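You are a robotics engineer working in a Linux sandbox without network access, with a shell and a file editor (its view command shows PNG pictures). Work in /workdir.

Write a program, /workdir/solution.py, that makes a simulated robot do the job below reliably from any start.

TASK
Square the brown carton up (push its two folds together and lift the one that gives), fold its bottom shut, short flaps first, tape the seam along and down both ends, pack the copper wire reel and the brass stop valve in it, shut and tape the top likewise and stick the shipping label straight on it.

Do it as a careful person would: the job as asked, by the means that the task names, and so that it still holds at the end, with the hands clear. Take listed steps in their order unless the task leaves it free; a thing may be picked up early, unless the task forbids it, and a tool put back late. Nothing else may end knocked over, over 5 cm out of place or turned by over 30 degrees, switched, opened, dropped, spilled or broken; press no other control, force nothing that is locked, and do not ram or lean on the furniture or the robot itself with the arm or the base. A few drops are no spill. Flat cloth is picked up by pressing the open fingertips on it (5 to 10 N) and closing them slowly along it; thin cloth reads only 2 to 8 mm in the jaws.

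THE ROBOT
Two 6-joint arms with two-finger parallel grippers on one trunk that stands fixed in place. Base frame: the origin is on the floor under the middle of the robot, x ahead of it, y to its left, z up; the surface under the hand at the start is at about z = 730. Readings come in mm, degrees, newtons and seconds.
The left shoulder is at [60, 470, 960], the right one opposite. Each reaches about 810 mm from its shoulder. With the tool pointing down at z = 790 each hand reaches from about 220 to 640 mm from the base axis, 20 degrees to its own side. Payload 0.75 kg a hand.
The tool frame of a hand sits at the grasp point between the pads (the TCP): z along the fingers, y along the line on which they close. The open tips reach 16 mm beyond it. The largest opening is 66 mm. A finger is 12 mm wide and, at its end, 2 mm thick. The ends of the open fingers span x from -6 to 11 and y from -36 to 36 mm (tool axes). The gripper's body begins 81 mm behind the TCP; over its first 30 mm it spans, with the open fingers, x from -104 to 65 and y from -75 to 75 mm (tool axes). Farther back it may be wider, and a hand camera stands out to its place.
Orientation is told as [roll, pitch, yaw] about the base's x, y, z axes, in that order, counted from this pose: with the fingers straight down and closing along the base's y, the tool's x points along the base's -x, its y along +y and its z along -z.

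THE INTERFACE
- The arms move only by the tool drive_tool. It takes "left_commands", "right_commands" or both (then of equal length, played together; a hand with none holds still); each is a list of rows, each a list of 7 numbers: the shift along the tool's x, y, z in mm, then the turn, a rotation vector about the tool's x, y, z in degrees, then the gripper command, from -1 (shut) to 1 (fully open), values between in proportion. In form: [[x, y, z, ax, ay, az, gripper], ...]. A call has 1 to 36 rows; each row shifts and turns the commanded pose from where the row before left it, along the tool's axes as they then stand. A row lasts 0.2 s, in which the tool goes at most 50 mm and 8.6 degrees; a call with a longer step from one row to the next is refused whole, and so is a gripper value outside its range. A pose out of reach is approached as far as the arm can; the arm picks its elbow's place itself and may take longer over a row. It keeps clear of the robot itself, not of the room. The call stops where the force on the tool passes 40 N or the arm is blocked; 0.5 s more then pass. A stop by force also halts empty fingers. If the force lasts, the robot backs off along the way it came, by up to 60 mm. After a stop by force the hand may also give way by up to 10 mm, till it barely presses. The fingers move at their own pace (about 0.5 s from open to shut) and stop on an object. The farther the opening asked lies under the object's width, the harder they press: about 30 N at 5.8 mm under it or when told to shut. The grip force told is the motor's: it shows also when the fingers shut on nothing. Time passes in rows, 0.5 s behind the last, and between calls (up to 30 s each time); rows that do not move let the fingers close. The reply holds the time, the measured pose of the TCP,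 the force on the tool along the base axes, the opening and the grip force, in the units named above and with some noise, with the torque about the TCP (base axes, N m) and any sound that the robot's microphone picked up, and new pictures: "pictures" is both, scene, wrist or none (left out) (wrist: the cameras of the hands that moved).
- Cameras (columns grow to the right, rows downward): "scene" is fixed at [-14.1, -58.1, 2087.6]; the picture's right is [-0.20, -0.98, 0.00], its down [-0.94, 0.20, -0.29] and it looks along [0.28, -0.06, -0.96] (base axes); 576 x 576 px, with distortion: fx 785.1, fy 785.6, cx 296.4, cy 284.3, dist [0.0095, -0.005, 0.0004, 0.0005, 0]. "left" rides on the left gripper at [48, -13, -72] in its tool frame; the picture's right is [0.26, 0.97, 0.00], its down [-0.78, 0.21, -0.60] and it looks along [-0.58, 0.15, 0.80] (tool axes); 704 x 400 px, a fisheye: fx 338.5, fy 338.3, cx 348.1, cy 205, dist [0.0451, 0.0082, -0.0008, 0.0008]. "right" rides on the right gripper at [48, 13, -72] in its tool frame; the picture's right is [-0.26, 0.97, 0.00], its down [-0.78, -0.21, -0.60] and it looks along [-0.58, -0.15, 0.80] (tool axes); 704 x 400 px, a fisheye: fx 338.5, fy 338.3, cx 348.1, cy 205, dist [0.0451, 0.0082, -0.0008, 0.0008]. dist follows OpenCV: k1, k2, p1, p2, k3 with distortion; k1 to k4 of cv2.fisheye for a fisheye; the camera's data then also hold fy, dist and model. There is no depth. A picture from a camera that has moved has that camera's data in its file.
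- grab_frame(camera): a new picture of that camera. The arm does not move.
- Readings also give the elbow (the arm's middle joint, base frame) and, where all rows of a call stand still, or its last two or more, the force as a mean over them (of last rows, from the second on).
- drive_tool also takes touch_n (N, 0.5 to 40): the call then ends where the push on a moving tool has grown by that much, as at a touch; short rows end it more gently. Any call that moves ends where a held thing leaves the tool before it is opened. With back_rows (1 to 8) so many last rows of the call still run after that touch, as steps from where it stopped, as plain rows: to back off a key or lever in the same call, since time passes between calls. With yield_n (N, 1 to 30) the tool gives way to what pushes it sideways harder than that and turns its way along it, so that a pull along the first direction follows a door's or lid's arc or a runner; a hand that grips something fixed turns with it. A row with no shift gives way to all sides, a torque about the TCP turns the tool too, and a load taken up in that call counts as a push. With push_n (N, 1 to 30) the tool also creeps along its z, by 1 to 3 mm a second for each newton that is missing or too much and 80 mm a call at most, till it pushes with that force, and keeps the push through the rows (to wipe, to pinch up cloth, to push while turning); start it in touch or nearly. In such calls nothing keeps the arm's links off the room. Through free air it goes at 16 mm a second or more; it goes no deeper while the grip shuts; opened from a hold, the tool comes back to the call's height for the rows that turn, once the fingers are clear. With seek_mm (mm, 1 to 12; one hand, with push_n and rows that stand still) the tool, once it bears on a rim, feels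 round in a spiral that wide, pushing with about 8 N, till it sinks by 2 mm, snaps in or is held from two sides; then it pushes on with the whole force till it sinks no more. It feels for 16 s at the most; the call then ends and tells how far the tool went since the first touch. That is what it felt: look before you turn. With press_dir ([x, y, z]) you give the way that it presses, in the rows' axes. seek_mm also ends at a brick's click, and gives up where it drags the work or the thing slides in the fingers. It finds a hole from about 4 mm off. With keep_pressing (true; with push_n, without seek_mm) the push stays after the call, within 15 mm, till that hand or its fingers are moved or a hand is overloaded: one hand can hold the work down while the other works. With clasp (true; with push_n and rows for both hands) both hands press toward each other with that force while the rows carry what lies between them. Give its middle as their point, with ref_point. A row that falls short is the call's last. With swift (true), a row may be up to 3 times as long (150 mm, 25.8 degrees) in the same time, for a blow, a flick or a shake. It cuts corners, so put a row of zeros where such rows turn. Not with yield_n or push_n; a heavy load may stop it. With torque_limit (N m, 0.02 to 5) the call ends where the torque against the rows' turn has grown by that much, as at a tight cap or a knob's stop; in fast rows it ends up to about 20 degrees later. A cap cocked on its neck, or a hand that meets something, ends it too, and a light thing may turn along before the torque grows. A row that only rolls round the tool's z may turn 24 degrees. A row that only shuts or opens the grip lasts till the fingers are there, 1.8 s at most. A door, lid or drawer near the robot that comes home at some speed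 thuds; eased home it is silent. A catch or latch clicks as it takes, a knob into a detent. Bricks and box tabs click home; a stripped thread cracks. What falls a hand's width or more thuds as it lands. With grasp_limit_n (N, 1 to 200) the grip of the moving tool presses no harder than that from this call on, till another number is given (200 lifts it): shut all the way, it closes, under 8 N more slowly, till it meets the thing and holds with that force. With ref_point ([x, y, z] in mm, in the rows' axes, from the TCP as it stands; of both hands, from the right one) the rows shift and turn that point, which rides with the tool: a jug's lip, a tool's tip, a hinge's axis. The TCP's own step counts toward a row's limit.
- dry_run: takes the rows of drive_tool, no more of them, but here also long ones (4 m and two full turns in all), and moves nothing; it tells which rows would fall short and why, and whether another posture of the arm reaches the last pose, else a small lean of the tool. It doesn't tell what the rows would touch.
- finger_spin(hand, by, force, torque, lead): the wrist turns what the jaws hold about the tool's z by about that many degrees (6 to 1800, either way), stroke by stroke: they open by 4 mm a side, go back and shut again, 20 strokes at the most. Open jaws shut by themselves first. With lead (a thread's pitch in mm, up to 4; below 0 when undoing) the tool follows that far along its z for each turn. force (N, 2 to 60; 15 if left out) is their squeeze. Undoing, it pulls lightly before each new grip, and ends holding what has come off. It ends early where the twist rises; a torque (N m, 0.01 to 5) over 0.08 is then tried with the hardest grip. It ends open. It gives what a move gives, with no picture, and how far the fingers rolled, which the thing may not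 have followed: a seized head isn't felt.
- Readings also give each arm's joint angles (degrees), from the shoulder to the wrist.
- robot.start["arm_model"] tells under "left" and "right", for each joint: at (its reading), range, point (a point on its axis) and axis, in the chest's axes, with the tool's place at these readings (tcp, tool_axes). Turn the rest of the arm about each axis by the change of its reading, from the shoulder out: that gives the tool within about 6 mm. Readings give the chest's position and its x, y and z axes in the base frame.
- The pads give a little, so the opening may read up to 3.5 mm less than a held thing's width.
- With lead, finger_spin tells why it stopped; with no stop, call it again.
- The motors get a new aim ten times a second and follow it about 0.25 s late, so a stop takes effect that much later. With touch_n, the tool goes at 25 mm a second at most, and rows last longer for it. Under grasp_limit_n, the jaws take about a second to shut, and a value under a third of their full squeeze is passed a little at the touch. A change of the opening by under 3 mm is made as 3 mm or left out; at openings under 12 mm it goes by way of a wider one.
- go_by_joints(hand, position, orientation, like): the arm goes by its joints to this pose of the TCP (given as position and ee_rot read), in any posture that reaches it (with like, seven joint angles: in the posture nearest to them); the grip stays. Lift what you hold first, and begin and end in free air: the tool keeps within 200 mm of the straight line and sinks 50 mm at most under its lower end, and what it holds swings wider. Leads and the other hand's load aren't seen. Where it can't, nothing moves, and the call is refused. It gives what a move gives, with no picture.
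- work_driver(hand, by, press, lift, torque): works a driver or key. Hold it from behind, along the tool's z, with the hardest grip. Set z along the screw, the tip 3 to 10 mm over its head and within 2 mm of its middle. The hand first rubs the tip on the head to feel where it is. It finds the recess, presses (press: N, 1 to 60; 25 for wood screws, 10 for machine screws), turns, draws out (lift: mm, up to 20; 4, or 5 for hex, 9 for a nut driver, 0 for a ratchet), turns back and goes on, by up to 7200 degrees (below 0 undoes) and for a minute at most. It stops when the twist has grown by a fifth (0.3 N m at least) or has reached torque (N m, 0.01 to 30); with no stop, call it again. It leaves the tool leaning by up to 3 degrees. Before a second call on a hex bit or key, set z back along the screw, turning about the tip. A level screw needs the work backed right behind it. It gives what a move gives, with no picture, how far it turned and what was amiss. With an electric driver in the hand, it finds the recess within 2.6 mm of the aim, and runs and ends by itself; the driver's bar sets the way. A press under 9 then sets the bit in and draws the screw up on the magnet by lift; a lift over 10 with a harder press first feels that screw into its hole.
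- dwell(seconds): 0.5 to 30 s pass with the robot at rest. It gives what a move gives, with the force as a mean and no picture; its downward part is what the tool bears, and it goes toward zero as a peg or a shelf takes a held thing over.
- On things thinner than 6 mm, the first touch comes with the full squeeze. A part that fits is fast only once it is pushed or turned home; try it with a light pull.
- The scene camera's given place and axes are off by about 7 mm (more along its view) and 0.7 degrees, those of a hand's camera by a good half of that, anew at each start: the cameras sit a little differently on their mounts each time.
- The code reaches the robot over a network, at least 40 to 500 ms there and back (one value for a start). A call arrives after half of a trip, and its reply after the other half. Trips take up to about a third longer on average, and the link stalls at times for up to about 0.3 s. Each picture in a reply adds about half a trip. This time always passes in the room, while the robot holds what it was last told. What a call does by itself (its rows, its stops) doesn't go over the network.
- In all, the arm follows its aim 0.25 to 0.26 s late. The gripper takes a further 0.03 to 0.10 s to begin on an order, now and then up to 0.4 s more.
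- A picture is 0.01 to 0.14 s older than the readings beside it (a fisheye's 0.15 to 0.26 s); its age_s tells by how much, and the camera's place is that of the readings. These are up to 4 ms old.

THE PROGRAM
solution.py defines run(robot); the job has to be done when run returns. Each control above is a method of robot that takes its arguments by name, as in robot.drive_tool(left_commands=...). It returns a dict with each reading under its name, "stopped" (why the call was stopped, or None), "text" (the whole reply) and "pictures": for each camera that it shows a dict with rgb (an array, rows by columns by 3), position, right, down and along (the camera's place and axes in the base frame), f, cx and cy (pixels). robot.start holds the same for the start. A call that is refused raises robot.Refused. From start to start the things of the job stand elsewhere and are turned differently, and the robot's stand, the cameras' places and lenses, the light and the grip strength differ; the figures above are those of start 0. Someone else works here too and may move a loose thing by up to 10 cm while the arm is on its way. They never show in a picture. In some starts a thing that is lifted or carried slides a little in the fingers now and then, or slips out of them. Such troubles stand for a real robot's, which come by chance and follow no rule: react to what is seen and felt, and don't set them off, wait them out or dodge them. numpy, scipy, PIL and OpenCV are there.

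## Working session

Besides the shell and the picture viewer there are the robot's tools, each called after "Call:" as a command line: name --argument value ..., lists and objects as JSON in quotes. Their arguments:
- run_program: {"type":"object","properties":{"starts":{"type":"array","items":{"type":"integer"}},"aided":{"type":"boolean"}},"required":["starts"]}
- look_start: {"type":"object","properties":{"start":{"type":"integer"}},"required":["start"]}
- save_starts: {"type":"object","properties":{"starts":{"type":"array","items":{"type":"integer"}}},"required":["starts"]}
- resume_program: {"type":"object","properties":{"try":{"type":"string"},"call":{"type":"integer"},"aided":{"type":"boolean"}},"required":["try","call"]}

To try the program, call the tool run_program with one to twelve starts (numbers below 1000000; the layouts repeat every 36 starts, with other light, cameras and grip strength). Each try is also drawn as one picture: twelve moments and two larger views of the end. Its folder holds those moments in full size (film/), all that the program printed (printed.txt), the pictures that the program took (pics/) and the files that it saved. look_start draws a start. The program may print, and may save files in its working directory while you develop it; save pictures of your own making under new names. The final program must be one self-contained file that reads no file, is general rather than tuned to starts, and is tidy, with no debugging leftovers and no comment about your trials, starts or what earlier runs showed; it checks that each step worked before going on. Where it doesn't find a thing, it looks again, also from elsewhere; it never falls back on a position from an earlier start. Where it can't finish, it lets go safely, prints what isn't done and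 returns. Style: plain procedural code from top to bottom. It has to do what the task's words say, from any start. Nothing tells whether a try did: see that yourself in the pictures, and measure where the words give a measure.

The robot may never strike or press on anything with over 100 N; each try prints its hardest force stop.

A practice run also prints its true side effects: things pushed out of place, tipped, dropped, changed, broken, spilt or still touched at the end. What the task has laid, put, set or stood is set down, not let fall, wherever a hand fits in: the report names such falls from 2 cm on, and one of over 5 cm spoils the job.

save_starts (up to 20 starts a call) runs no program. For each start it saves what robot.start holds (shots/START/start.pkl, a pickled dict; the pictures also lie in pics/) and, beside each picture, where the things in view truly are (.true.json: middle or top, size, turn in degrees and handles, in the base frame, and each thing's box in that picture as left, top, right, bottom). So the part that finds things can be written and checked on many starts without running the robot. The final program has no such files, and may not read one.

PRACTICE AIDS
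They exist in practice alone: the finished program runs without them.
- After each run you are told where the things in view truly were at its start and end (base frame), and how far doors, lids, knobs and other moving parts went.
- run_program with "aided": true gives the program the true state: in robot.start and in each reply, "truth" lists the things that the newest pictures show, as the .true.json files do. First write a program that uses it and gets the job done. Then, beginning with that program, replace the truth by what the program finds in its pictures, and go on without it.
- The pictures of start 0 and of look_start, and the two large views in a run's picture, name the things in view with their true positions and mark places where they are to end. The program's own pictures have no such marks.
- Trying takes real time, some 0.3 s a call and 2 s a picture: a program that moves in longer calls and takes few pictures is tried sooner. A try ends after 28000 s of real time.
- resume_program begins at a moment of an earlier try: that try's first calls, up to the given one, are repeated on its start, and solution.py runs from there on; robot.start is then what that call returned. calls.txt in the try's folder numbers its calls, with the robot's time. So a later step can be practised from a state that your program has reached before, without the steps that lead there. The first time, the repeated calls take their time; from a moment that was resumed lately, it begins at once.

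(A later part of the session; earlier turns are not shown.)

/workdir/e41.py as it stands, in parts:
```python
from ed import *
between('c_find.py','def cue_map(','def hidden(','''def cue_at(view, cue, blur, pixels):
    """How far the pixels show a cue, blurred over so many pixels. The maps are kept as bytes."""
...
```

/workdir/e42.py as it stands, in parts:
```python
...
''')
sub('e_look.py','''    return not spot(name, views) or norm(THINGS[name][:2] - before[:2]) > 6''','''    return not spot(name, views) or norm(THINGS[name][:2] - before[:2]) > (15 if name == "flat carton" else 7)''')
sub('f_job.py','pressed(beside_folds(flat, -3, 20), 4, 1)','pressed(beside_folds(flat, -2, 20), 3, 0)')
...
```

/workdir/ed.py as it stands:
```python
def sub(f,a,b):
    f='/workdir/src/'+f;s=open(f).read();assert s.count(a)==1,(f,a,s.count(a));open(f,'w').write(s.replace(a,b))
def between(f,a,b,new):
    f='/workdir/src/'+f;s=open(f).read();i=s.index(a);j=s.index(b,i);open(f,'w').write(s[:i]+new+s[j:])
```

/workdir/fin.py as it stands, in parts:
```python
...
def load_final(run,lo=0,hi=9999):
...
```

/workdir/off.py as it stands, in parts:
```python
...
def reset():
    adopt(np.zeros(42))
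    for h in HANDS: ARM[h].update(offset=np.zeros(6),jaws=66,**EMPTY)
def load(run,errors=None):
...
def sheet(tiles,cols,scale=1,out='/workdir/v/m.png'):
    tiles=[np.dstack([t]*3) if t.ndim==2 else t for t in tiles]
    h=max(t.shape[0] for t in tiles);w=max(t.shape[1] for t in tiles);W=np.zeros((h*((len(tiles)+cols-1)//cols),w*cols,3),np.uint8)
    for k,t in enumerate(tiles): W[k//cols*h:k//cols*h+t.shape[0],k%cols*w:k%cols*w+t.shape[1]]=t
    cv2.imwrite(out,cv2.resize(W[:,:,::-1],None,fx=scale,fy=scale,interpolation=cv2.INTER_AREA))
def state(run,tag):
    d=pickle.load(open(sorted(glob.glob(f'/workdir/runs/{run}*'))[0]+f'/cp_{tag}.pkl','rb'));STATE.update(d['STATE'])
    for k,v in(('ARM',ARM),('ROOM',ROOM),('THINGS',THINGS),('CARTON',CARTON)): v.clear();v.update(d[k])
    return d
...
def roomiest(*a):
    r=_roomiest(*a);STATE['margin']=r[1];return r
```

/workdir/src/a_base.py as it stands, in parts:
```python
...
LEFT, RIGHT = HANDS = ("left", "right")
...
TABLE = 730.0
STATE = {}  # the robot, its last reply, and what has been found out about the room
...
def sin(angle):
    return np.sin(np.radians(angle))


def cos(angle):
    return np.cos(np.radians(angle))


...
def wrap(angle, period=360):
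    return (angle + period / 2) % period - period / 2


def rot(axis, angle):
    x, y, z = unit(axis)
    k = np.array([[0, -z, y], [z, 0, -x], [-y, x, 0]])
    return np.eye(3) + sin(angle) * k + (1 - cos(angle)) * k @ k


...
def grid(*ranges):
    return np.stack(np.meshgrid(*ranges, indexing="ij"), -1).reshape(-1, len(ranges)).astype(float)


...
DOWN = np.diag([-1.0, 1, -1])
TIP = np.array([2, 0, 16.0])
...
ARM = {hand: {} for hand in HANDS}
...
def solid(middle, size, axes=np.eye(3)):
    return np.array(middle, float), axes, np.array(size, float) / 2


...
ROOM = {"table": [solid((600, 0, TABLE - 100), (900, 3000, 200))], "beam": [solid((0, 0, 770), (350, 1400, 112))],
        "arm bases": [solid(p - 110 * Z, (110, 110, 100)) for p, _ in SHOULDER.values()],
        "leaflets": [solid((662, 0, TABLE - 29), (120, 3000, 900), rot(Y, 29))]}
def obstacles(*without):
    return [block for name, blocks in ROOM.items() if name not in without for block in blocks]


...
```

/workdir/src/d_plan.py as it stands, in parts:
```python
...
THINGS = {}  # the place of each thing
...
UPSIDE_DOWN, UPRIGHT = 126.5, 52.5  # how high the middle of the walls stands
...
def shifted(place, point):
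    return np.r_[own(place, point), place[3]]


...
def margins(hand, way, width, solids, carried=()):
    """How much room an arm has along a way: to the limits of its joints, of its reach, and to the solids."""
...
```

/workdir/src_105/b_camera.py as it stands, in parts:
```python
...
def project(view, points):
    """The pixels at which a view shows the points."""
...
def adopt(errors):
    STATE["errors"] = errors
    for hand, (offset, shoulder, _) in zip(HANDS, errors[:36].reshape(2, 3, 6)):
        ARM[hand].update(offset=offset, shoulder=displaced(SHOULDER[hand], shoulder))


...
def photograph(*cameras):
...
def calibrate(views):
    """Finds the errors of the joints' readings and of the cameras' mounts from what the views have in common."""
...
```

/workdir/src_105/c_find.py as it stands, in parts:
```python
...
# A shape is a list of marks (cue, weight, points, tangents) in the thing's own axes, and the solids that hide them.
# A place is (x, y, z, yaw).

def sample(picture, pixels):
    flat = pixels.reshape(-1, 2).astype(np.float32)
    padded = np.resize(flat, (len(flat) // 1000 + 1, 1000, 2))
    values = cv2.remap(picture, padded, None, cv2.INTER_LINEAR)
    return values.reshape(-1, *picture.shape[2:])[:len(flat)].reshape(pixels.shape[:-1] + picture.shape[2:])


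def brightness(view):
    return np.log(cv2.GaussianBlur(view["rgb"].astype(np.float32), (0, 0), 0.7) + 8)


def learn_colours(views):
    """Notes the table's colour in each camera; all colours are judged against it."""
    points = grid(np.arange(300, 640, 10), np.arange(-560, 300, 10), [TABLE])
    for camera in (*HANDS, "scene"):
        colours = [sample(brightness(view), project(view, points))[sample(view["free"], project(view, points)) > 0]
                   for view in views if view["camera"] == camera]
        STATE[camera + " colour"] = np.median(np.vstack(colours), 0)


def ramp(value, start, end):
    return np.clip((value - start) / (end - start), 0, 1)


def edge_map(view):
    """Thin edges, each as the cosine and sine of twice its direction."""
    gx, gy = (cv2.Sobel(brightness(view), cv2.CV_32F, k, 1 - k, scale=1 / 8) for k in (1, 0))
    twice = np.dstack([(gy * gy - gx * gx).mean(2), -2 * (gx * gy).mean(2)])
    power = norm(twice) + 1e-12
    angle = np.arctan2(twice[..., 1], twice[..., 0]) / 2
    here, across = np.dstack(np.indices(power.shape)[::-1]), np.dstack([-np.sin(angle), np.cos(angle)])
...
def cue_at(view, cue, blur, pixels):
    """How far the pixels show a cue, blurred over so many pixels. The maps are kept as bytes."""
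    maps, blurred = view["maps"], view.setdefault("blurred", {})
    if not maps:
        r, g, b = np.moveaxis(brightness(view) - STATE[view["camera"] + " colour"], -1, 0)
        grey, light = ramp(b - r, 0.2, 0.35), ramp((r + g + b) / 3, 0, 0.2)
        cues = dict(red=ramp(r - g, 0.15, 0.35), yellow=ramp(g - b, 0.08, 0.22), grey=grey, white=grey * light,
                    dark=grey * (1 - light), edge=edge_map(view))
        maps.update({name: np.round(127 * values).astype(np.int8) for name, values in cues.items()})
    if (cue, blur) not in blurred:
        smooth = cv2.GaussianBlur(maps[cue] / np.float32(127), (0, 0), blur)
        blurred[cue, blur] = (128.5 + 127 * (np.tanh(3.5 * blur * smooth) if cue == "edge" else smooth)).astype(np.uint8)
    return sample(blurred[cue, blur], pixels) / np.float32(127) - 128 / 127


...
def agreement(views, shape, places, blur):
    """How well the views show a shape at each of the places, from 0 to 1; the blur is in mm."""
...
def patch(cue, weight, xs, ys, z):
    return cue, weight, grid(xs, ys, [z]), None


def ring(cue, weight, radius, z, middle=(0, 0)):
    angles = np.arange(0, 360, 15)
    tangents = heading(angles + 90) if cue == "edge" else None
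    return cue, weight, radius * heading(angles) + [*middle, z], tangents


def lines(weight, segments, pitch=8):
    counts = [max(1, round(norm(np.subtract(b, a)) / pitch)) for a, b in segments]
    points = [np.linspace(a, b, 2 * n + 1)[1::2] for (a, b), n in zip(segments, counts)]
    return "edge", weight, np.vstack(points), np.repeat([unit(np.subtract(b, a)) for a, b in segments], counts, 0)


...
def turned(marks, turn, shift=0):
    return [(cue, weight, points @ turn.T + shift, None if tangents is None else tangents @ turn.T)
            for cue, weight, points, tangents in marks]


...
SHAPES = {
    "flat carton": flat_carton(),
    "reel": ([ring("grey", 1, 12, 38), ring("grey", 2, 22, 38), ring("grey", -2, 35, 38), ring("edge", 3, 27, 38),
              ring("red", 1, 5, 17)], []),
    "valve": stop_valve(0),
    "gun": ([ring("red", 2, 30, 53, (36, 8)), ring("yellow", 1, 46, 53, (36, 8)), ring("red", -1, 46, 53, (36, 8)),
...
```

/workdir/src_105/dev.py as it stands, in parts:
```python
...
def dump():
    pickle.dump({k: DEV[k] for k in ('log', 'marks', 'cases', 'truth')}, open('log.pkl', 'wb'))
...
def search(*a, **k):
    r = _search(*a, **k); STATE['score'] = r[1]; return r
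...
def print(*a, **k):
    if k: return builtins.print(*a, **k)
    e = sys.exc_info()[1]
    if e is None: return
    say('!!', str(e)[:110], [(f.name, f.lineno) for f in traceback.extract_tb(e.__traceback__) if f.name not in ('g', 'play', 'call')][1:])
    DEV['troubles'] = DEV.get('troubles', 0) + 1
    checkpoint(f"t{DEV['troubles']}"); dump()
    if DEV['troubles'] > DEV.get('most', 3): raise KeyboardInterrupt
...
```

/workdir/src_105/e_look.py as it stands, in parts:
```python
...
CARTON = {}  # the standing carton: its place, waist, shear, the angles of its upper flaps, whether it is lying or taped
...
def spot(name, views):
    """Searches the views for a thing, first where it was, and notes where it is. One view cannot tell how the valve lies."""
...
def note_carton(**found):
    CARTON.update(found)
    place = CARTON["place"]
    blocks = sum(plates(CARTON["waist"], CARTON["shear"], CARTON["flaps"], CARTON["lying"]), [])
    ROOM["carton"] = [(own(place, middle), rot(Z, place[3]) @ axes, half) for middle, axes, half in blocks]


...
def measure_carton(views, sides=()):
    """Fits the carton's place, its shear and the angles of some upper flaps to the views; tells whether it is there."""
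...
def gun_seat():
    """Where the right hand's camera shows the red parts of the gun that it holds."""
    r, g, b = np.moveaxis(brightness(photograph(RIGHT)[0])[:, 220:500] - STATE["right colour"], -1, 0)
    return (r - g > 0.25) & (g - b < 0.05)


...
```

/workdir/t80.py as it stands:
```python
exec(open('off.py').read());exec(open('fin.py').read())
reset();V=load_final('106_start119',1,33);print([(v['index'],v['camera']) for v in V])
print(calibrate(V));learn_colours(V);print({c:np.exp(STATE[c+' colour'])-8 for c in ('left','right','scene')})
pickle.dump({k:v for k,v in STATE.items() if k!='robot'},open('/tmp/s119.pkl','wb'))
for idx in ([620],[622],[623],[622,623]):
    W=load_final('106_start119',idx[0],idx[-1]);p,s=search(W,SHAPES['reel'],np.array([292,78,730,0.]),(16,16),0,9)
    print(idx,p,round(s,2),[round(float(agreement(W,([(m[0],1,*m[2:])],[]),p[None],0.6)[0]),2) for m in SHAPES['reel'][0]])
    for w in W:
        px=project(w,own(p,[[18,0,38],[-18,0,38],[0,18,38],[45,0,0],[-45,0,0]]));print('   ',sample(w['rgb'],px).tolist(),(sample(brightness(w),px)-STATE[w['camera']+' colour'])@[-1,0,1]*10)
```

```bash
cd /workdir && cat > t81.py <<'EOF'
import glob,pickle,numpy as np
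np.set_printoptions(precision=0,suppress=True,linewidth=200)
seen={}
for f in sorted(glob.glob('runs/*/cp_1.pkl')):
    s=f.split('/')[1].split('start')[1]
    try: S=pickle.load(open(f,'rb'))['STATE']
    except Exception as e: continue
    if 'right colour' in S: seen[int(s)]=(f.split('/')[1],[np.exp(S[c+' colour'])-8 for c in ('left','right','scene')])
for s in sorted(seen): print(seen[s][0],*seen[s][1])
EOF
python3 t81.py; python3 - <<'EOF'
import cv2,numpy as np
d='/workdir/runs/106_start119/pics/'
a=[cv2.resize(cv2.imread(d+f'{k:03d}_right.png'),None,fx=0.5,fy=0.5,interpolation=cv2.INTER_AREA) for k in (0,6,10,14,17,21,25,29,33)]
cv2.imwrite('/workdir/v/m.png',np.vstack([np.hstack(a[k:k+3]) for k in (0,3,6)]))
EOF
```

```text
096_start0 [177. 150. 113.] [212. 174. 125.] [174. 146. 107.]
061_start1 [185. 172. 131.] [189. 161. 116.] [250. 205. 143.]
101_start2 [241. 193. 131.] [232. 185. 127.] [188. 151. 106.]
074_start3 [253. 214. 154.] [227. 187. 134.] [188. 152. 108.]
096_start4 [231. 191. 146.] [210. 182. 139.] [184. 160. 125.]
094_start5 [230. 191. 137.] [196. 163. 116.] [183. 154. 108.]
094_start6 [209. 170. 122.] [187. 143.  97.] [172. 136.  94.]
101_start7 [209. 171. 125.] [175. 149. 107.] [179. 147. 108.]
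101_start8 [197. 162. 120.] [170. 143. 105.] [161. 137. 102.]
100_start9 [212. 182. 135.] [198. 166. 123.] [199. 174. 131.]
103_start10 [211. 183. 128.] [207. 163. 107.] [190. 151.  97.]
101_start11 [192. 167. 120.] [202. 163. 110.] [183. 149. 100.]
102_start12 [173. 139.  94.] [174. 136.  90.] [176. 145.  95.]
101_start13 [195. 164. 120.] [228. 194. 145.] [196. 178. 138.]
095_start14 [196. 170. 127.] [172. 156. 116.] [179. 150. 107.]
101_start15 [208. 179. 132.] [190. 168. 123.] [183. 157. 115.]
101_start16 [212. 174. 123.] [208. 163. 110.] [188. 155. 103.]
101_start17 [199. 165. 115.] [197. 160. 110.] [200. 164. 113.]
101_start18 [179. 139.  87.] [180. 140.  89.] [156. 128.  84.]
103_start19 [202. 167. 118.] [197. 160. 110.] [170. 143.  99.]
102_start20 [224. 183. 126.] [235. 197. 144.] [244. 203. 142.]
103_start21 [204. 170. 124.] [193. 152. 100.] [171. 139.  94.]
102_start22 [195. 162. 115.] [212. 172. 120.] [183. 150. 106.]
103_start23 [191. 154. 108.] [188. 158. 107.] [185. 152. 104.]
102_start24 [244. 211. 145.] [228. 185. 120.] [216. 172. 112.]
102_start25 [224. 181. 125.] [218. 171. 113.] [192. 156. 106.]
102_start26 [199. 169. 121.] [194. 166. 118.] [233. 197. 140.]
102_start27 [209. 170. 128.] [199. 167. 124.] [195. 151. 105.]
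102_start28 [178. 150. 105.] [142. 120.  84.] [192. 159. 108.]
102_start29 [210. 175. 125.] [181. 172. 128.] [183. 146. 101.]
103_start30 [149. 116.  78.] [168. 145. 103.] [159. 124.  82.]
103_start31 [204. 180. 141.] [211. 184. 140.] [191. 173. 135.]
103_start32 [205. 171. 122.] [203. 162. 111.] [166. 142. 101.]
103_start33 [232. 194. 148.] [210. 171. 130.] [209. 175. 135.]
103_start34 [203. 167. 117.] [171. 143.  97.] [159. 126.  84.]
103_start35 [169. 146. 107.] [179. 153. 109.] [165. 145. 106.]
103_start37 [180. 166. 122.] [167. 135.  93.] [168. 145. 103.]
103_start39 [213. 181. 134.] [189. 158. 114.] [190. 160. 113.]
105_start72 [249. 212. 153.] [181. 160. 118.] [182. 156. 110.]
105_start73 [183. 141.  92.] [226. 187. 126.] [206. 171. 116.]
105_start76 [201. 168. 119.] [183. 147. 100.] [169. 138.  94.]
105_start77 [202. 177. 138.] [203. 172. 133.] [183. 161. 124.]
105_start78 [231. 192. 137.] [199. 167. 118.] [193. 159. 108.]
105_start81 [189. 160. 124.] [220. 191. 145.] [172. 145. 108.]
105_start84 [194. 162. 121.] [182. 150. 113.] [187. 156. 114.]
105_start86 [208. 178. 127.] [189. 152. 103.] [179. 144.  96.]
105_start92 [202. 165. 117.] [215. 159. 108.] [185. 151. 105.]
105_start98 [187. 150. 101.] [201. 161. 108.] [169. 143. 100.]
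105_start100 [197. 155.  97.] [200. 162. 102.] [187. 152.  99.]
105_start102 [212. 172. 121.] [180. 147. 103.] [184. 153. 108.]
```

View /workdir/v/m.png

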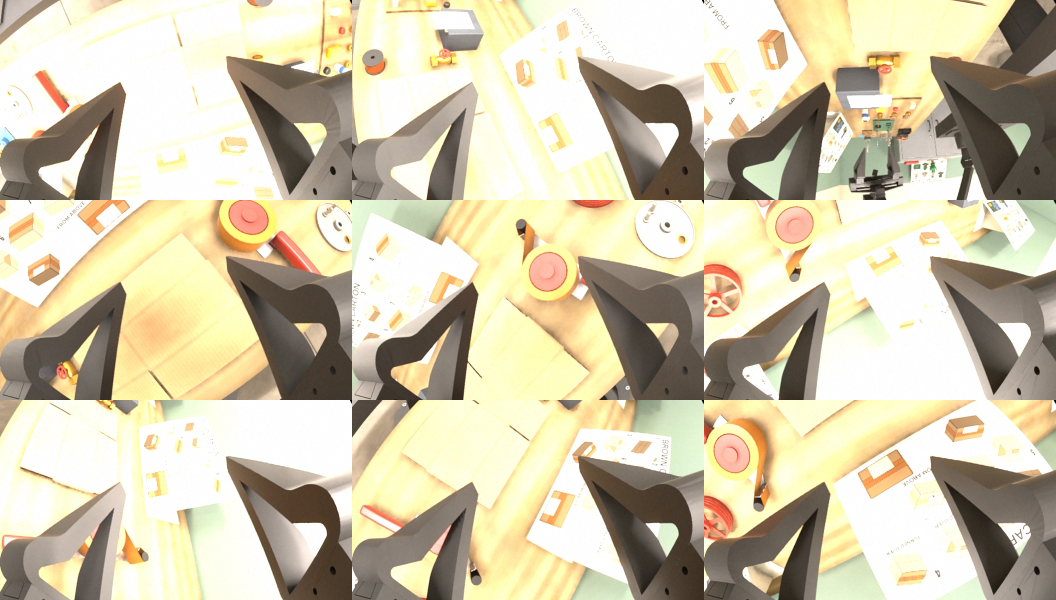

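```bash
cd /workdir && grep -n "" runs/106_start130/calls.txt | sed -n '255,325p' | awk '{printf "%s %s %s | ", $1,$2,substr($4,1,4)}' | sed 's/[0-9]*://g'; echo; ls runs/106_start130/pics | grep png | tr '\n' ' ' | sed 's/.png//g' | cut -c900-1900; grep -l "was let fall\|was dropped" -r runs/*/printed.txt runs/*/say.txt 2>/dev/null | head; grep -n "held thing left" runs/10[1-5]_*/say.txt | grep "!!" | cut -c1-230
```

```text
255 689.5 driv | 256 689.6 grab | 257 691.1 driv | 258 693.1 driv | 259 693.2 grab | 260 695.0 driv | 261 696.6 driv | 262 698.8 driv | 263 707.0 driv | 264 707.8 go_b | 265 708.6 go_b | 266 711.2 driv | 267 714.0 driv | 268 717.8 driv | 269 722.0 driv | 270 722.1 grab | 271 722.2 grab | 272 722.4 grab | 273 734.2 driv | 274 734.2 grab | 275 734.4 grab | 276 743.8 driv | 277 745.6 driv | 278 745.7 grab | 279 745.8 grab | 280 747.8 driv | 281 747.8 grab | 282 747.9 grab | 283 753.5 driv | 284 753.5 grab | 285 753.6 grab | 286 753.7 grab | 287 756.7 driv | 288 756.7 grab | 289 756.8 grab | 290 756.9 grab | 291 759.9 driv | 292 760.0 grab | 293 760.1 grab | 294 762.2 driv | 295 762.2 grab | 296 762.3 grab | 297 764.4 driv | 298 764.5 grab | 299 764.6 grab | 300 781.8 driv | 301 781.8 grab | 302 786.4 driv | 303 786.5 grab | 304 786.7 grab | 305 786.8 grab | 306 795.6 driv | 307 803.4 driv | 308 805.0 driv | 309 809.0 dwel | 310 811.2 driv | 311 814.5 driv | 312 819.3 driv | 313 819.4 grab | 314 819.5 grab | 315 819.6 grab | 316 829.6 driv | 317 837.3 driv | 318 838.9 driv | 319 839.7 go_b | 320 840.5 go_b | 321 841.2 driv | 322 845.3 dwel | 323 846.7 driv | 324 849.9 driv | 325 854.7 driv | 
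_right 318_scene 320_left 321_right 322_scene 324_left 325_right 327_left 328_right 330_left 331_right 333_right 335_left 336_right 337_scene 345_left 346_right 347_scene 358_left 359_right 360_scene 366_right 367_scene 368_left 370_right 373_right 376_right 380_right 410_left 411_right 412_scene 416_right 420_right 425_left 428_left 432_scene 449_left 450_right 451_scene 
runs/101_start10/say.txt:69:!! a move was cut short (stopped in row 7 (right hand): the held thing left the tool; the commanded pose is now t [('pack', 1868), ('pick', 1833), ('go', 281)]
runs/101_start16/say.txt:82:!! a move was cut short (stopped in row 5 (right hand): the held thing left the tool; the commanded pose is now t [('pack', 1868), ('pick', 1833), ('go', 281)]
runs/101_start19/say.txt:47:!! a move was cut short (stopped in row 33 (right hand): the held thing left the tool; the commanded pose is now  [('tape_seam', 1781), ('lay_strip', 1758), ('go', 281)]
runs/101_start19/say.txt:62:!! a move was cut short (stopped in row 12 (right hand): the held thing left the tool; the commanded pose is now  [('tape_seam', 1780), ('take_gun', 1713), ('go', 281)]
runs/102_start10/say.txt:59:!! a move was cut short (stopped in row 8 (right hand): the held thing left the tool; the commanded pose is now t [('pack', 1923), ('pick', 1888), ('go', 281)]
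runs/102_start10/say.txt:108:!! a move was cut short (stopped in row 13 (right hand): the held thing left the tool; the commanded pose is now  [('tape_seam', 1837), ('put_gun_back', 1775), ('approach', 1180), ('travel', 428), ('sw
runs/102_start20/say.txt:87:!! a move was cut short (stopped in row 24 (right hand): the held thing left the tool; the commanded pose is now  [('tape_seam', 1835), ('take_gun', 1768), ('go', 281)]
runs/102_start23/say.txt:41:!! a move was cut short (stopped in row 31 (right hand): the held thing left the tool; the commanded pose is now  [('tape_seam', 1835), ('take_gun', 1768), ('go', 281)]
runs/102_start24/say.txt:36:!! a move was cut short (stopped in row 29 (right hand): the held thing left the tool; the commanded pose is now  [('tape_seam', 1835), ('take_gun', 1768), ('go', 281)]
runs/105_start100/say.txt:73:!! a move was cut short (stopped in row 6 (left hand): the held thing left the tool; the commanded pose is now th [('pack', 1941), ('pass_on', 1931), ('set_down', 1914), ('approach', 1189), ('travel', 
runs/105_start84/say.txt:36:!! a move was cut short (stopped in row 24 (right hand): the held thing left the tool; the commanded pose is now  [('tape_seam', 1855), ('take_gun', 1783), ('go', 287)]
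runs/105_start86/say.txt:92:!! a move was cut short (stopped in row 13 (right hand): the held thing left the tool; the commanded pose is now  [('tape_seam', 1855), ('take_gun', 1783), ('go', 287)]
```

```bash
cd /workdir && ls runs/106_start130/pics | grep png | tr '\n' ' ' | sed 's/.png//g' | cut -c560-920; python3 - <<'EOF'
import cv2,numpy as np,glob
d='/workdir/runs/106_start130/pics/'
fs=[f for f in sorted(glob.glob(d+'*_right.png')) if 270<int(f.split('/')[-1][:3])<340];print([f[-13:] for f in fs])
a=[cv2.putText(cv2.resize(cv2.imread(f),None,fx=0.5,fy=0.5,interpolation=cv2.INTER_AREA),f[-13:-10],(5,20),0,0.7,(0,0,255),2) for f in fs][:16]
a+=[a[0]*0]*(16-len(a))
cv2.imwrite('/workdir/v/m.png',np.vstack([np.hstack(a[k:k+4]) for k in (0,4,8,12)]))
EOF
```

```text
165_right 170_right 203_left 204_right 205_scene 207_right 209_right 217_left 218_right 219_scene 227_left 228_right 229_scene 236_left 237_right 238_scene 241_left 244_left 256_right 259_right 269_right 273_left 276_left 287_right 291_right 302_left 303_right 304_scene 306_left 307_right 310_left 311_right 313_left 314_right 316_left 317_right 318_scene 320_
['287_right.png', '291_right.png', '303_right.png', '307_right.png', '311_right.png', '314_right.png', '317_right.png', '321_right.png', '325_right.png', '328_right.png', '331_right.png', '333_right.png', '336_right.png']
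```

View /workdir/v/m.png

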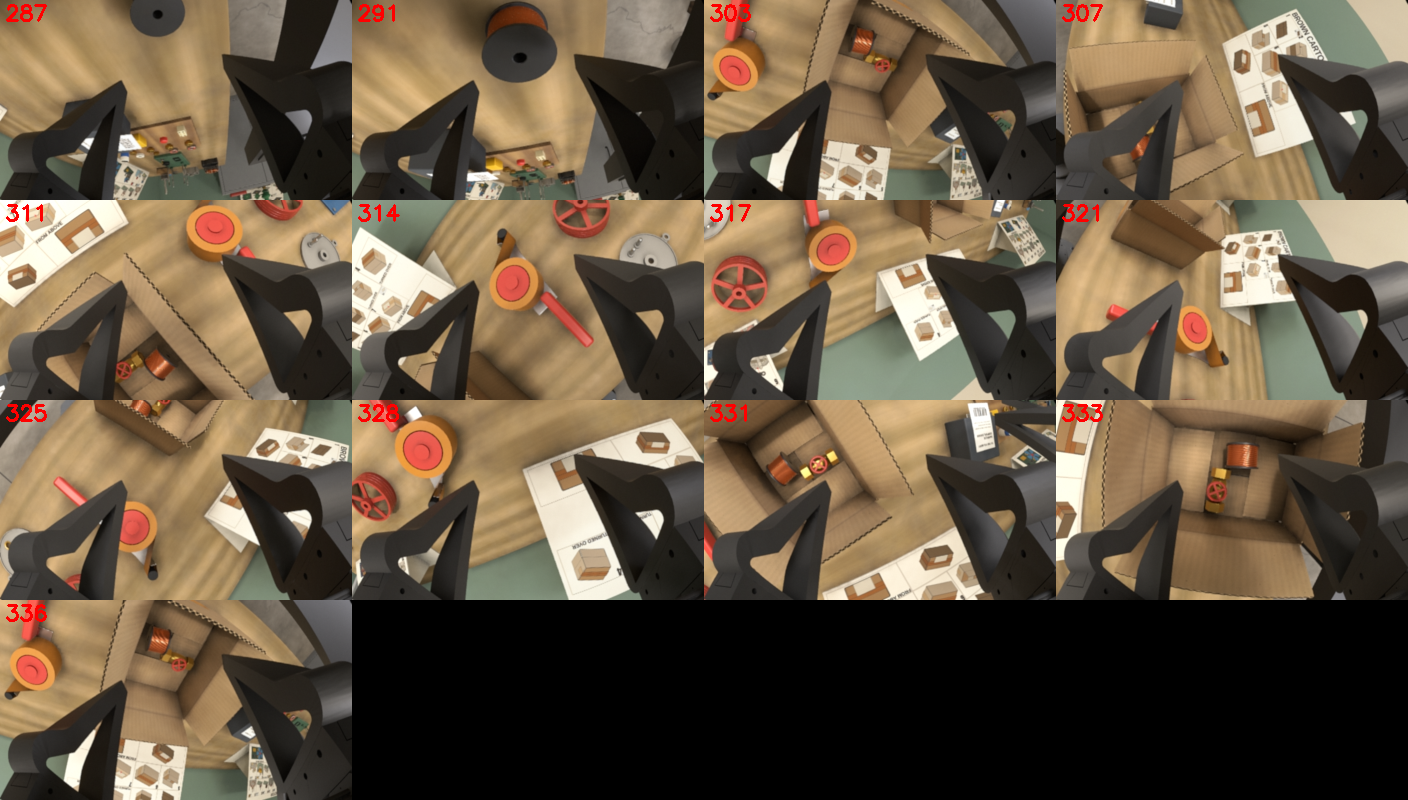

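```bash
cd /workdir && cat > /tmp/e2.py <<'EOF'
from ed import *
between('c_find.py','def learn_colours(views):','def ramp(','''def learn_colours(views):
    """Notes the table's colour in each camera. Where it is too bright for one, the darkest camera tells the hue."""
    points, colours = grid(np.arange(300, 640, 10), np.arange(-560, 300, 10), [TABLE]), {}
    for camera in (*HANDS, "scene"):
        seen = [sample(brightness(view), project(view, points))[sample(view["free"], project(view, points)) > 0]
                for view in views if view["camera"] == camera]
        colours[camera] = np.median(np.vstack(seen), 0)
    darkest = min(colours.values(), key=np.sum)
    for camera, colour in colours.items():
        STATE[camera + " colour"] = np.maximum(colour, (colour > BRIGHTEST - 0.03) * (darkest + colour[2] - darkest[2]))


def tint(view):
    """A picture's colours against the table's, as the camera would show that in each pixel's shade."""
    picture, colour = brightness(view), STATE[view["camera"] + " colour"]
    return picture - np.minimum(colour, BRIGHTEST + np.maximum(colour[2] - picture[..., 2:], 0))


''')
sub('c_find.py','''np.moveaxis(brightness(view) - STATE[view["camera"] + " colour"], -1, 0)''','np.moveaxis(tint(view), -1, 0)')
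sub('c_find.py','''# A place is (x, y, z, yaw).

''','''# A place is (x, y, z, yaw).

BRIGHTEST = np.log(np.float32(255 + 8))


''')
sub('e_look.py','''np.moveaxis(brightness(photograph(RIGHT)[0])[:, 220:500] - STATE["right colour"], -1, 0)''','np.moveaxis(tint(photograph(RIGHT)[0])[:, 220:500], -1, 0)')
EOF
PYTHONPATH=. python3 /tmp/e2.py; export OMP_NUM_THREADS=1 OPENBLAS_NUM_THREADS=1; python3 t80.py | grep -v "^    \|^\[("; ls runs/106_start119/pics | grep right.png | tr '\n' ' ' | sed 's/_right.png//g' | cut -c1-420
```

```text
True
{'left': array([207.7, 186.1, 142.7], dtype=float32), 'right': array([343.9, 282.3, 202.6], dtype=float32), 'scene': array([194.3, 158.9, 113.1], dtype=float32)}
[620] [293.1  82.5 730.    0. ] 0.7 [0.86, 0.87, 0.0, 0.78, 0.0]
[622] [293.7  81.9 730.    0. ] 0.69 [0.88, 0.89, 0.0, 0.73, 0.0]
[623] [294.8  81.9 730.    0. ] 0.63 [0.8, 0.77, 0.0, 0.69, 0.0]
[622, 623] [293.7  81.9 730.    0. ] 0.72 [0.92, 0.91, 0.0, 0.76, 0.0]
000 006 010 014 017 021 025 029 033 036 044 049 057 061 069 073 081 085 093 097 105 109 145 157 172 188 196 200 203 206 211 223 227 231 234 238 242 246 249 252 259 263 266 269 273 285 289 292 295 298 301 305 309 312 315 322 326 329 332 336 367 372 376 385 400 409 413 415 422 426 429 432 435 438 442 446 449 452 455 457 464 468 471 474 477 480 484 488 491 494 497 499 506 510 513 516 519 522 526 530 533 536 538 545 549 
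```

```bash
cd /workdir && cat > t82.py <<'EOF'
exec(open('off.py').read());exec(open('fin.py').read())
reset();STATE.update(pickle.load(open('/tmp/s119.pkl','rb')));tiles=[]
for a,b in ((206,211),(269,273),(332,336)):
    M=[]
    for i in (a,b):
        v=dict(camera='right',rgb=cv2.imread(f'runs/106_start119/pics/{i}_right.png')[:,:,::-1].copy())
        r,g,bb=np.moveaxis(tint(v)[:,220:500],-1,0);m=(r-g>0.25)&(g-bb<0.05);M.append(m)
        tiles+=[v['rgb'][:,220:500],(m*255).astype(np.uint8)]
    print((M[0]&M[1]).sum()/(M[0]|M[1]).sum())
sheet(tiles,4,0.7)
EOF
python3 t82.py
```

```text
0.6424972004479284
0.6288695004191636
0.6632337486863834
```

View /workdir/v/m.png

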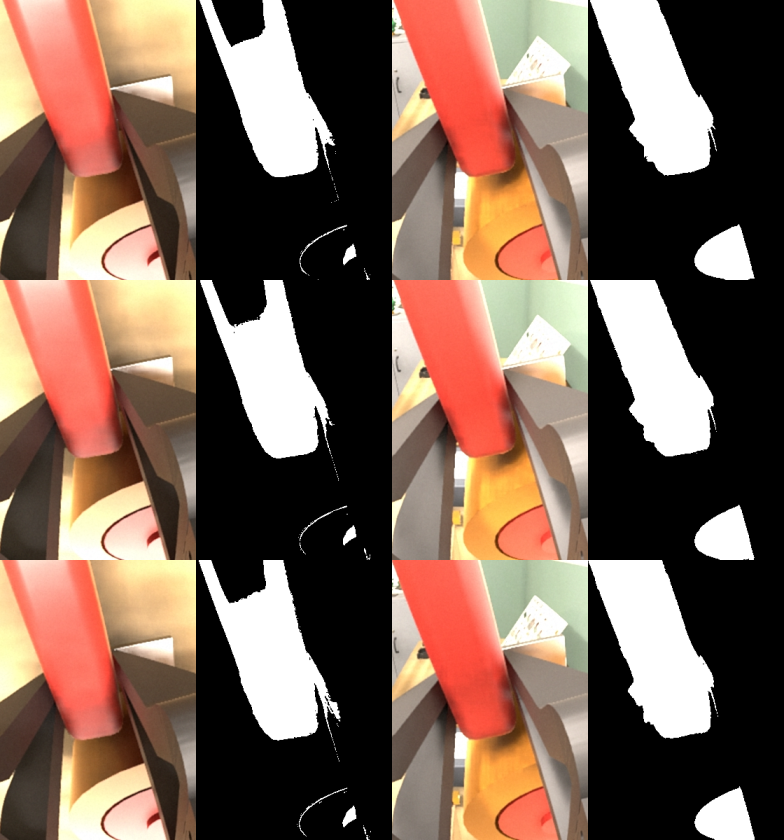

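```bash
cd /workdir && cat > t83.py <<'EOF'
exec(open('off.py').read())
def masks(f):
    v=dict(camera='right',rgb=cv2.imread(f)[:,220:500,::-1].copy())
    r,g,b=np.moveaxis(tint(v),-1,0);pale=g-b<0.05;red=(r-g>0.25)&pale
    return red,np.ma.array(red,mask=pale&~red&(v['rgb'][...,0]>250))
iou=lambda a,b:round(float((a&b).sum()/(a|b).sum()),2)
out=[]
for run in sorted(glob.glob('runs/09[4-9]_*')+glob.glob('runs/10[0-5]_*')):
    try: L=pickle.load(open(run+'/log.pkl','rb'))['log'];S=pickle.load(open(sorted(glob.glob(run+'/cp_*.pkl'))[-1],'rb'))['STATE']
    except Exception: continue
    if 'right colour' not in S: continue
    STATE['right colour']=S['right colour'];pics={}
    for f in glob.glob(run+'/pics/*_right.json'):
        c=json.load(open(f));pics[(*np.round(c['position'],1),c['age_s'])]=f[:-5]+'.png'
    first=None;w=66
    for i,r in enumerate(L):
        w=r.get('right_gripper_width',w)
        if r['control']=='grab_frame' and 'right' in r['pics'] and 12<w<28:
            p=r['pics']['right'];f=pics.get((*np.round(p['position'],1),p['age_s']))
            if f is None: continue
            if r['arm']['right']['held']!='gun': first=masks(f)
            elif first: m=masks(f);out.append((iou(first[0],m[0]),iou(first[1],m[1]),run[5:],i))
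out.sort();print(len(out));print(out[:16]);print(np.percentile([o[1] for o in out],[5,10,25,50,90])*100)
STATE.update(pickle.load(open('/tmp/s119.pkl','rb')))
for a,b in ((206,211),(269,273),(332,336)): print(iou(*[masks(f'runs/106_start119/pics/{i}_right.png')[1] for i in (a,b)]))
EOF
export OMP_NUM_THREADS=1 OPENBLAS_NUM_THREADS=1; python3 t83.py
```

```text
110
[(0.46, 0.46, '101_start19', 172), (0.78, 0.78, '102_start23', 359), (0.78, 0.78, '103_start23', 204), (0.79, 0.79, '102_start26', 311), (0.8, 0.8, '103_start23', 475), (0.81, 0.81, '102_start26', 134), (0.81, 0.85, '102_start25', 340), (0.82, 0.82, '094_start5', 126), (0.82, 0.82, '102_start28', 142), (0.83, 0.83, '102_start28', 317), (0.84, 0.84, '102_start23', 202), (0.84, 0.84, '105_start86', 184), (0.84, 0.85, '102_start25', 185), (0.84, 0.88, '103_start33', 162), (0.85, 0.85, '094_start6', 379), (0.85, 0.85, '105_start86', 397)]
[81.5 84.9 89.  91.  94. ]
0.92
0.92
0.91
```

```bash
cd /workdir && cat > /tmp/e3.py <<'EOF'
from ed import *
between('e_look.py','def gun_seat():','def look_at_ends','''def gun_seat():
    """Where the right hand's camera shows the red parts of the gun that it holds; glare is masked."""
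    view = photograph(RIGHT)[0]
    r, g, b = np.moveaxis(tint(view), -1, 0)
    red, glare = (r - g > 0.25) & (g - b < 0.05), (view["rgb"][..., 0] > 250) & (g - b < 0.05)
    return np.ma.array(red, mask=glare & ~red)[:, 220:500]


''')
EOF
PYTHONPATH=. python3 /tmp/e3.py; cat > t84.py <<'EOF'
exec(open('off.py').read());exec(open('fin.py').read())
reset();V=load_final('106_start130',1,37);print([v['index'] for v in V])
print(calibrate(V));learn_colours(V)
for n in SHAPES: print(n,spot(n,V),THINGS[n],STATE['score'])
note_carton(place=np.array([400,-145,730,6.]),waist=UPRIGHT,shear=0,flaps=np.array([0,0,-28,-28.]),lying=False,taped=False)
print(measure_carton(load_final('106_start130',302,304),(0,1,2,3)),CARTON,STATE['score'])
pickle.dump(dict(STATE={k:v for k,v in STATE.items() if k!='robot'},ARM=ARM,ROOM=ROOM,THINGS=THINGS,CARTON=CARTON),open('runs/106_start130/cp_x.pkl','wb'))
a=cv2.imread('runs/106_start130/pics/333_right.png')[20:260,270:510];b=cv2.imread('runs/106_start130/pics/303_right.png')[10:250,220:460]
cv2.imwrite('v/m.png',cv2.resize(np.hstack([a,b]),None,fx=2.5,fy=2.5,interpolation=cv2.INTER_CUBIC))
EOF
export OMP_NUM_THREADS=1 OPENBLAS_NUM_THREADS=1; python3 t84.py; grep -h "copper wire reel" -A12 shots/0/pics/*scene.true.json | tr -d '\n ' | cut -c1-400
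```

```text
[5, 6, 9, 10, 12, 13, 16, 17, 20, 21, 22, 24, 25, 26, 28, 29, 32, 33, 35, 36]
True
flat carton True [401.5 -63.2 730.  -78. ] 0.5987075919423218
reel True [319.9 285.  730.    0. ] 0.737294709397636
valve True [ 348.   160.7  730.  -117.7] 0.7244922966967849
gun True [ 487.2 -411.6  730.    -4.9] 0.7414669749786515
label True [ 487.4  259.3  730.  -100.8] 0.7037718836144747
True {'place': array([ 404.8, -142.2,  730. ,    4.7]), 'waist': 52.5, 'shear': 0, 'flaps': array([ -3.,  -4., -25., -27.]), 'lying': False, 'taped': False} 0.3108937565512452
{"time_s":0.0,"things":[{"name":"browncarton","centre":[443.0,-163.0,732.0],"size":[220.0,101.0,4.0],"yaw":-92.0,"tilt":0,"foot_top_z":[730.0,733.0]},{"name":"copperwirereel","centre":[310.0,127.0,749.0],"size":[54.0,54.0,38.0],"yaw":87.0,"tilt":0,"foot_top_z":[730.0,768.0],"box":[151,337,186,373]},{"name":"browncartoninside","top":[399.0,-162.0,808.0],"size":[208.0,138.0],"yaw":-92.0},{"name":"br
```

View /workdir/v/m.png

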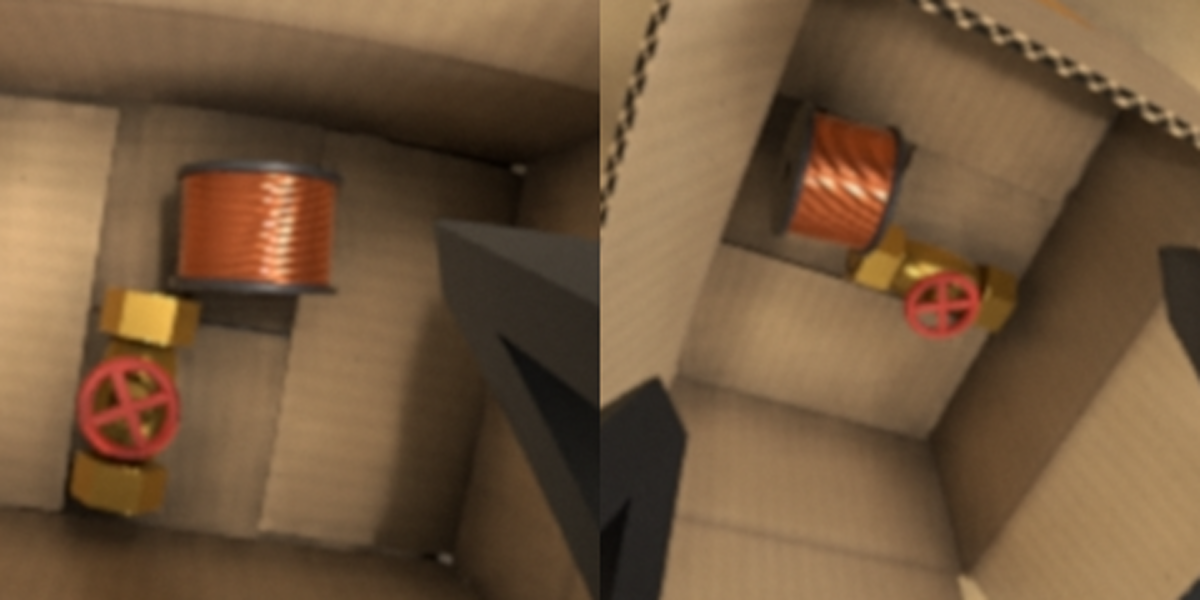

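```bash
cd /workdir && cat > t85.py <<'EOF'
exec(open('off.py').read());exec(open('fin.py').read())
reset();d=state('106_start130','x');adopt(STATE['errors']);place=CARTON['place']
RR=(turned([ring(cue,weight,25,s*z) for cue,weight,z in (("red",2,10),("yellow",1,5),("edge",3,16.5),("red",-1,25)) for s in (1,-1)],rot(X,90),27*Z),[solid(27*Z,(35,38,35),rot(Y,a)) for a in (0,30,60)])
for idx in ((303,303),(311,311),(331,331),(333,333),(336,336),(302,304)):
    W=load_final('106_start130',*idx);p,s=search(W,RR,place+[0,0,6,0],(85,55),90,9);p2,s2=search(W,SHAPES['reel'],place+[0,0,6,0],(85,55),0,9)
    print(idx,((p-place)[:3]@rot(Z,place[3]))[:2],round(wrap(p[3]-place[3],180)),round(s,2),[round(float(agreement(W,([(m[0],1,*m[2:])],RR[1]),p[None],0.6)[0]),2) for m in RR[0]],'upright',round(s2,2))
del ROOM['reel'],ROOM['valve']
print('coverage')
def cover(foot,turns,h,width,leans=(0,-15,15,-30,30),tilts=(0,)):
    def way(turn,lean,tilt):
        axes=rot(Z,turn)@rot(Y,lean)@rot(X,tilt)@DOWN
        p=foot[:3]+h*Z-axes@(TIP-7*Z)
        return [(p-k*axes[:,2],axes) for k in (150,100,60,25,0)]
    return roomiest([way(t,l,k) for k in tilts for l in leans for t in turns],lambda w:(m+20 for m in margins(RIGHT,w,width,obstacles('table'))),28)[1]-20
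for label,turns,h,tilts in (('upright',np.arange(0,360,15),37.5,(0,)),('rolled 0',[0,90,180,270,15,105,195,285,-15,75,165,255],27,(0,)),('rolled 45',np.add([0,90,180,270,15,105,195,285,-15,75,165,255],45),27,(0,)),('rolled 0 tilt',[0,90,180,270],27,(0,15,-15))):
    print(label);print(np.array([[cover(shifted(place,[x,y,6]),place[3]+np.array(turns),h,66,tilts=tilts) for x in (-75,-50,-25,0,25,50,75)] for y in (45,22,0,-22,-45)]).round())
EOF
export OMP_NUM_THREADS=1 OPENBLAS_NUM_THREADS=1; time python3 t85.py
```

```text
(303, 303) [-19.4 -30. ] 6 0.49 [0.54, 0.57, 0.46, 0.45, 0.39, 0.52, 0.0, 0.03] upright 0.23
(311, 311) [13.1 15.3] 90 0.34 [0.4, 0.05, 0.64, 0.68, 0.29, 0.39, 0.21, 0.0] upright 0.21
(331, 331) [-20.  -30.5] 5 0.52 [0.6, 0.6, 0.55, 0.55, 0.46, 0.44, 0.01, 0.0] upright 0.26
(333, 333) [-17.7 -30.2] 6 0.44 [0.56, 0.56, 0.48, 0.47, 0.41, 0.31, 0.0, 0.0] upright 0.27
(336, 336) [-19.9 -30. ] 6 0.48 [0.58, 0.55, 0.47, 0.47, 0.4, 0.46, 0.0, 0.03] upright 0.24
(302, 304) [-19.4 -30. ] 6 0.55 [0.66, 0.57, 0.54, 0.51, 0.54, 0.53, 0.04, 0.02] upright 0.19
coverage
upright
[[-1.  4.  7.  8.  8.  4. -0.]
 [ 1.  1.  4.  4.  4.  3.  1.]
 [ 3.  4.  8.  5.  8.  4.  2.]
 [ 1.  0.  3.  4.  4.  1.  1.]
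 [-1.  4.  8.  5.  5.  4. -1.]]
rolled 0
[[-1. -0.  3.  7.  7. -0. -0.]
 [-1. -0.  2.  2.  2. -0. -0.]
 [ 0. -0.  4.  1.  4.  0.  1.]
 [-1. -0.  1.  1. -0. -0. -0.]
 [-1. -0.  5.  1.  1. -0.  0.]]
rolled 45
[[-2.  4.  4. -1.  4.  4. -2.]
 [-1. -0.  2.  2.  2. -0. -1.]
 [-2.  1.  1.  1.  1.  1. -2.]
 [-1.  0. -0.  1.  1.  0. -1.]
 [-1.  4. -1. -1.  4.  4. -1.]]
rolled 0 tilt
[[-1.  2.  3.  3.  3.  2. -0.]
 [-0. -0.  2.  2.  2. -0. -0.]
 [ 0. -0.  4.  1.  4.  0.  1.]
 [-0. -0.  1.  1. -0. -0. -0.]
 [-1.  0.  1.  1.  1. -0.  0.]]
real	0m37.382s
user	0m36.953s
sys	0m0.403s
```

```bash
cd /workdir && python3 - <<'EOF'
s=open('t85.py').read()
s=s[:s.index('for idx in')]+s[s.index("del ROOM['reel']"):]
s=s.replace("print('coverage')","ROOM['carton']=[(m-30*a[:,0],a,h+[30,0,0]) for k,(m,a,h) in enumerate(ROOM['carton']) if k%3<2]")
s=s.replace("leans=(0,-15,15,-30,30)","leans=(0,-12,12,-24,24,-36,36)")
s=s.replace("('rolled 0 tilt',[0,90,180,270],27,(0,15,-15))","('rolled 0 tilt',[0,90,180,270,15,105,195,285,-15,75,165,255],27,(0,12,-12))")
open('t86.py','w').write(s)
EOF
export OMP_NUM_THREADS=1 OPENBLAS_NUM_THREADS=1; time python3 t86.py
```

```text
upright
[[-3. -0.  8.  8.  8.  5. -3.]
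 [-1.  7.  7.  8.  8.  7. -1.]
 [ 1.  5.  8.  8.  8.  5.  1.]
 [-1.  3.  8.  4.  7.  7. -1.]
 [-3. -0.  8.  8.  8. -0. -3.]]
rolled 0
[[-14.  -7.   1.   1.   1.  -4. -10.]
 [ -4.  -7.  -2.  -0.  -0.  -4.  -7.]
 [ -1.   1.   4.   1.   4.   1.  -1.]
 [ -4.  -4.  -0.  -0.  -3.  -5.  -3.]
 [-20. -10.   2.   2.   2. -10.  -4.]]
rolled 45
[[ -3.  -2.  -2.  -2.   1.   1.  -3.]
 [ -4.   1.   4.   5.   8.  -0.  -4.]
 [-11.   1.   5.   5.   5.   1. -11.]
 [ -4.  -0.   8.   1.   4.  -0.  -4.]
 [ -5.  -2.  -2.  -2.  -2.  -2.  -3.]]
rolled 0 tilt
[[-8. -3.  3.  3.  3. -4. -7.]
 [-1.  3.  5.  3.  5.  4. -1.]
 [-1.  1.  4.  1.  4.  1. -1.]
 [-1.  4.  5.  3.  5.  3. -1.]
 [-3. -3.  4.  4.  4. -3. -4.]]
real	1m30.235s
user	1m29.966s
sys	0m0.183s
```

```bash
cd /workdir && cat > t87.py <<'EOF'
exec(open('off.py').read());exec(open('fin.py').read())
reset();d=state('106_start130','x');adopt(STATE['errors']);place=CARTON['place']
def rr(r=22,size=30):
    return (turned([ring(cue,weight,radius,s*z) for cue,weight,radius,z in (("red",2,r,10),("yellow",1,r,5),("edge",3,25,16.5),("red",-1,r,25)) for s in (1,-1)],rot(X,90),27*Z),[solid(27*Z,(size,38,size),rot(Y,a)) for a in (0,45)])
def arcs():
    arc=[(25*sin(a),16.5,27+25*cos(a)) for a in (-60,-30,0,30,60)];xs=np.arange(-15,16,6)
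    return [patch("red",2,xs,[-11,0,11],42),patch("yellow",1,xs,[-11,0,11],42),patch("red",-2,xs,[-30,30],46),lines(3,[(np.multiply(a,[1,s,1]),np.multiply(b,[1,s,1])) for s in (1,-1) for a,b in zip(arc,arc[1:])],4)],[]
Ws=[load_final('106_start130',*idx) for idx in ((303,303),(311,311),(331,331),(333,333),(336,336),(302,304),(306,331),(269,269))]
for name,RR in (('rr',rr()),('arcs',arcs())):
    print(name)
    for W in Ws:
        p,s=search(W,RR,place+[0,0,6,0],(85,55),90,9)
        print('  ',((p-place)[:3]@rot(Z,place[3]))[:2],round(wrap(p[3]-place[3],180)),round(s,2),[round(float(agreement(W,([(m[0],1,*m[2:])],RR[1]),p[None],0.6)[0]),2) for m in RR[0]])
    V=load_final('106_start130',1,37);t=time.time()
    print('  table',search(V,RR,np.array([420,150,TABLE,0]),(220,320),90,9),time.time()-t,search(V,RR,THINGS['reel'],(16,16),90,9))
EOF
export OMP_NUM_THREADS=1 OPENBLAS_NUM_THREADS=1; time python3 t87.py
```

```text
rr
   [-18.8 -30.1] 6 0.56 [0.76, 0.78, 0.72, 0.7, 0.34, 0.42, 0.0, 0.11]
   [16. 23.] 79 0.36 [0.1, 0.22, 0.69, 0.69, 0.53, 0.25, 0.0, 0.02]
   [15.2 40.5] 89 0.46 [0.38, 0.49, 0.6, 0.49, 0.26, 0.64, 0.0, 0.0]
   [-19.4 -30. ] 4 0.55 [0.74, 0.76, 0.71, 0.7, 0.27, 0.45, 0.0, 0.0]
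   [-18.8 -29.5] 6 0.55 [0.79, 0.75, 0.7, 0.69, 0.4, 0.36, 0.0, 0.09]
   [-18.8 -30.1] 6 0.6 [0.83, 0.68, 0.8, 0.69, 0.48, 0.47, 0.11, 0.05]
   [-19.4 -30. ] 5 0.45 [0.57, 0.55, 0.61, 0.6, 0.29, 0.4, 0.07, 0.04]
   [13.1 35.6] 84 0.41 [0.39, 0.36, 0.57, 0.58, 0.21, 0.53, 0.0, 0.0]
  table (array([348. , 157.9, 730. ,  66.7]), np.float64(0.2964050569317016)) 10.711071729660034 (array([327.2, 286.1, 730. , -71.7]), np.float64(0.13109952165404173))
arcs
   [-23.9 -36.4] 57 0.45 [0.59, 0.48, 0.04, 0.36]
   [-21.1 -29.9] 6 0.7 [0.76, 0.64, 0.0, 0.68]
   [-15.5 -30.3] 9 0.74 [0.87, 0.82, 0.0, 0.63]
   [-20.6 -30.5] 5 0.67 [0.76, 0.69, 0.0, 0.61]
   [-26.2 -30.6] 10 0.69 [0.78, 0.65, 0.0, 0.65]
   [-18.9 -30.6] 9 0.66 [0.73, 0.59, 0.01, 0.64]
   [-18.8 -30.1] 5 0.55 [0.59, 0.53, 0.0, 0.52]
   [12.2 31.7] 89 0.53 [0.72, 0.38, 0.0, 0.46]
  table (array([348. , 156.8, 730. ,  63.7]), np.float64(0.3971281759126006)) 9.372093439102173 (array([350.8, 287.2, 730. ,  94.9]), np.float64(0.12073497904507578))
real	0m33.170s
user	0m31.934s
sys	0m1.342s
```

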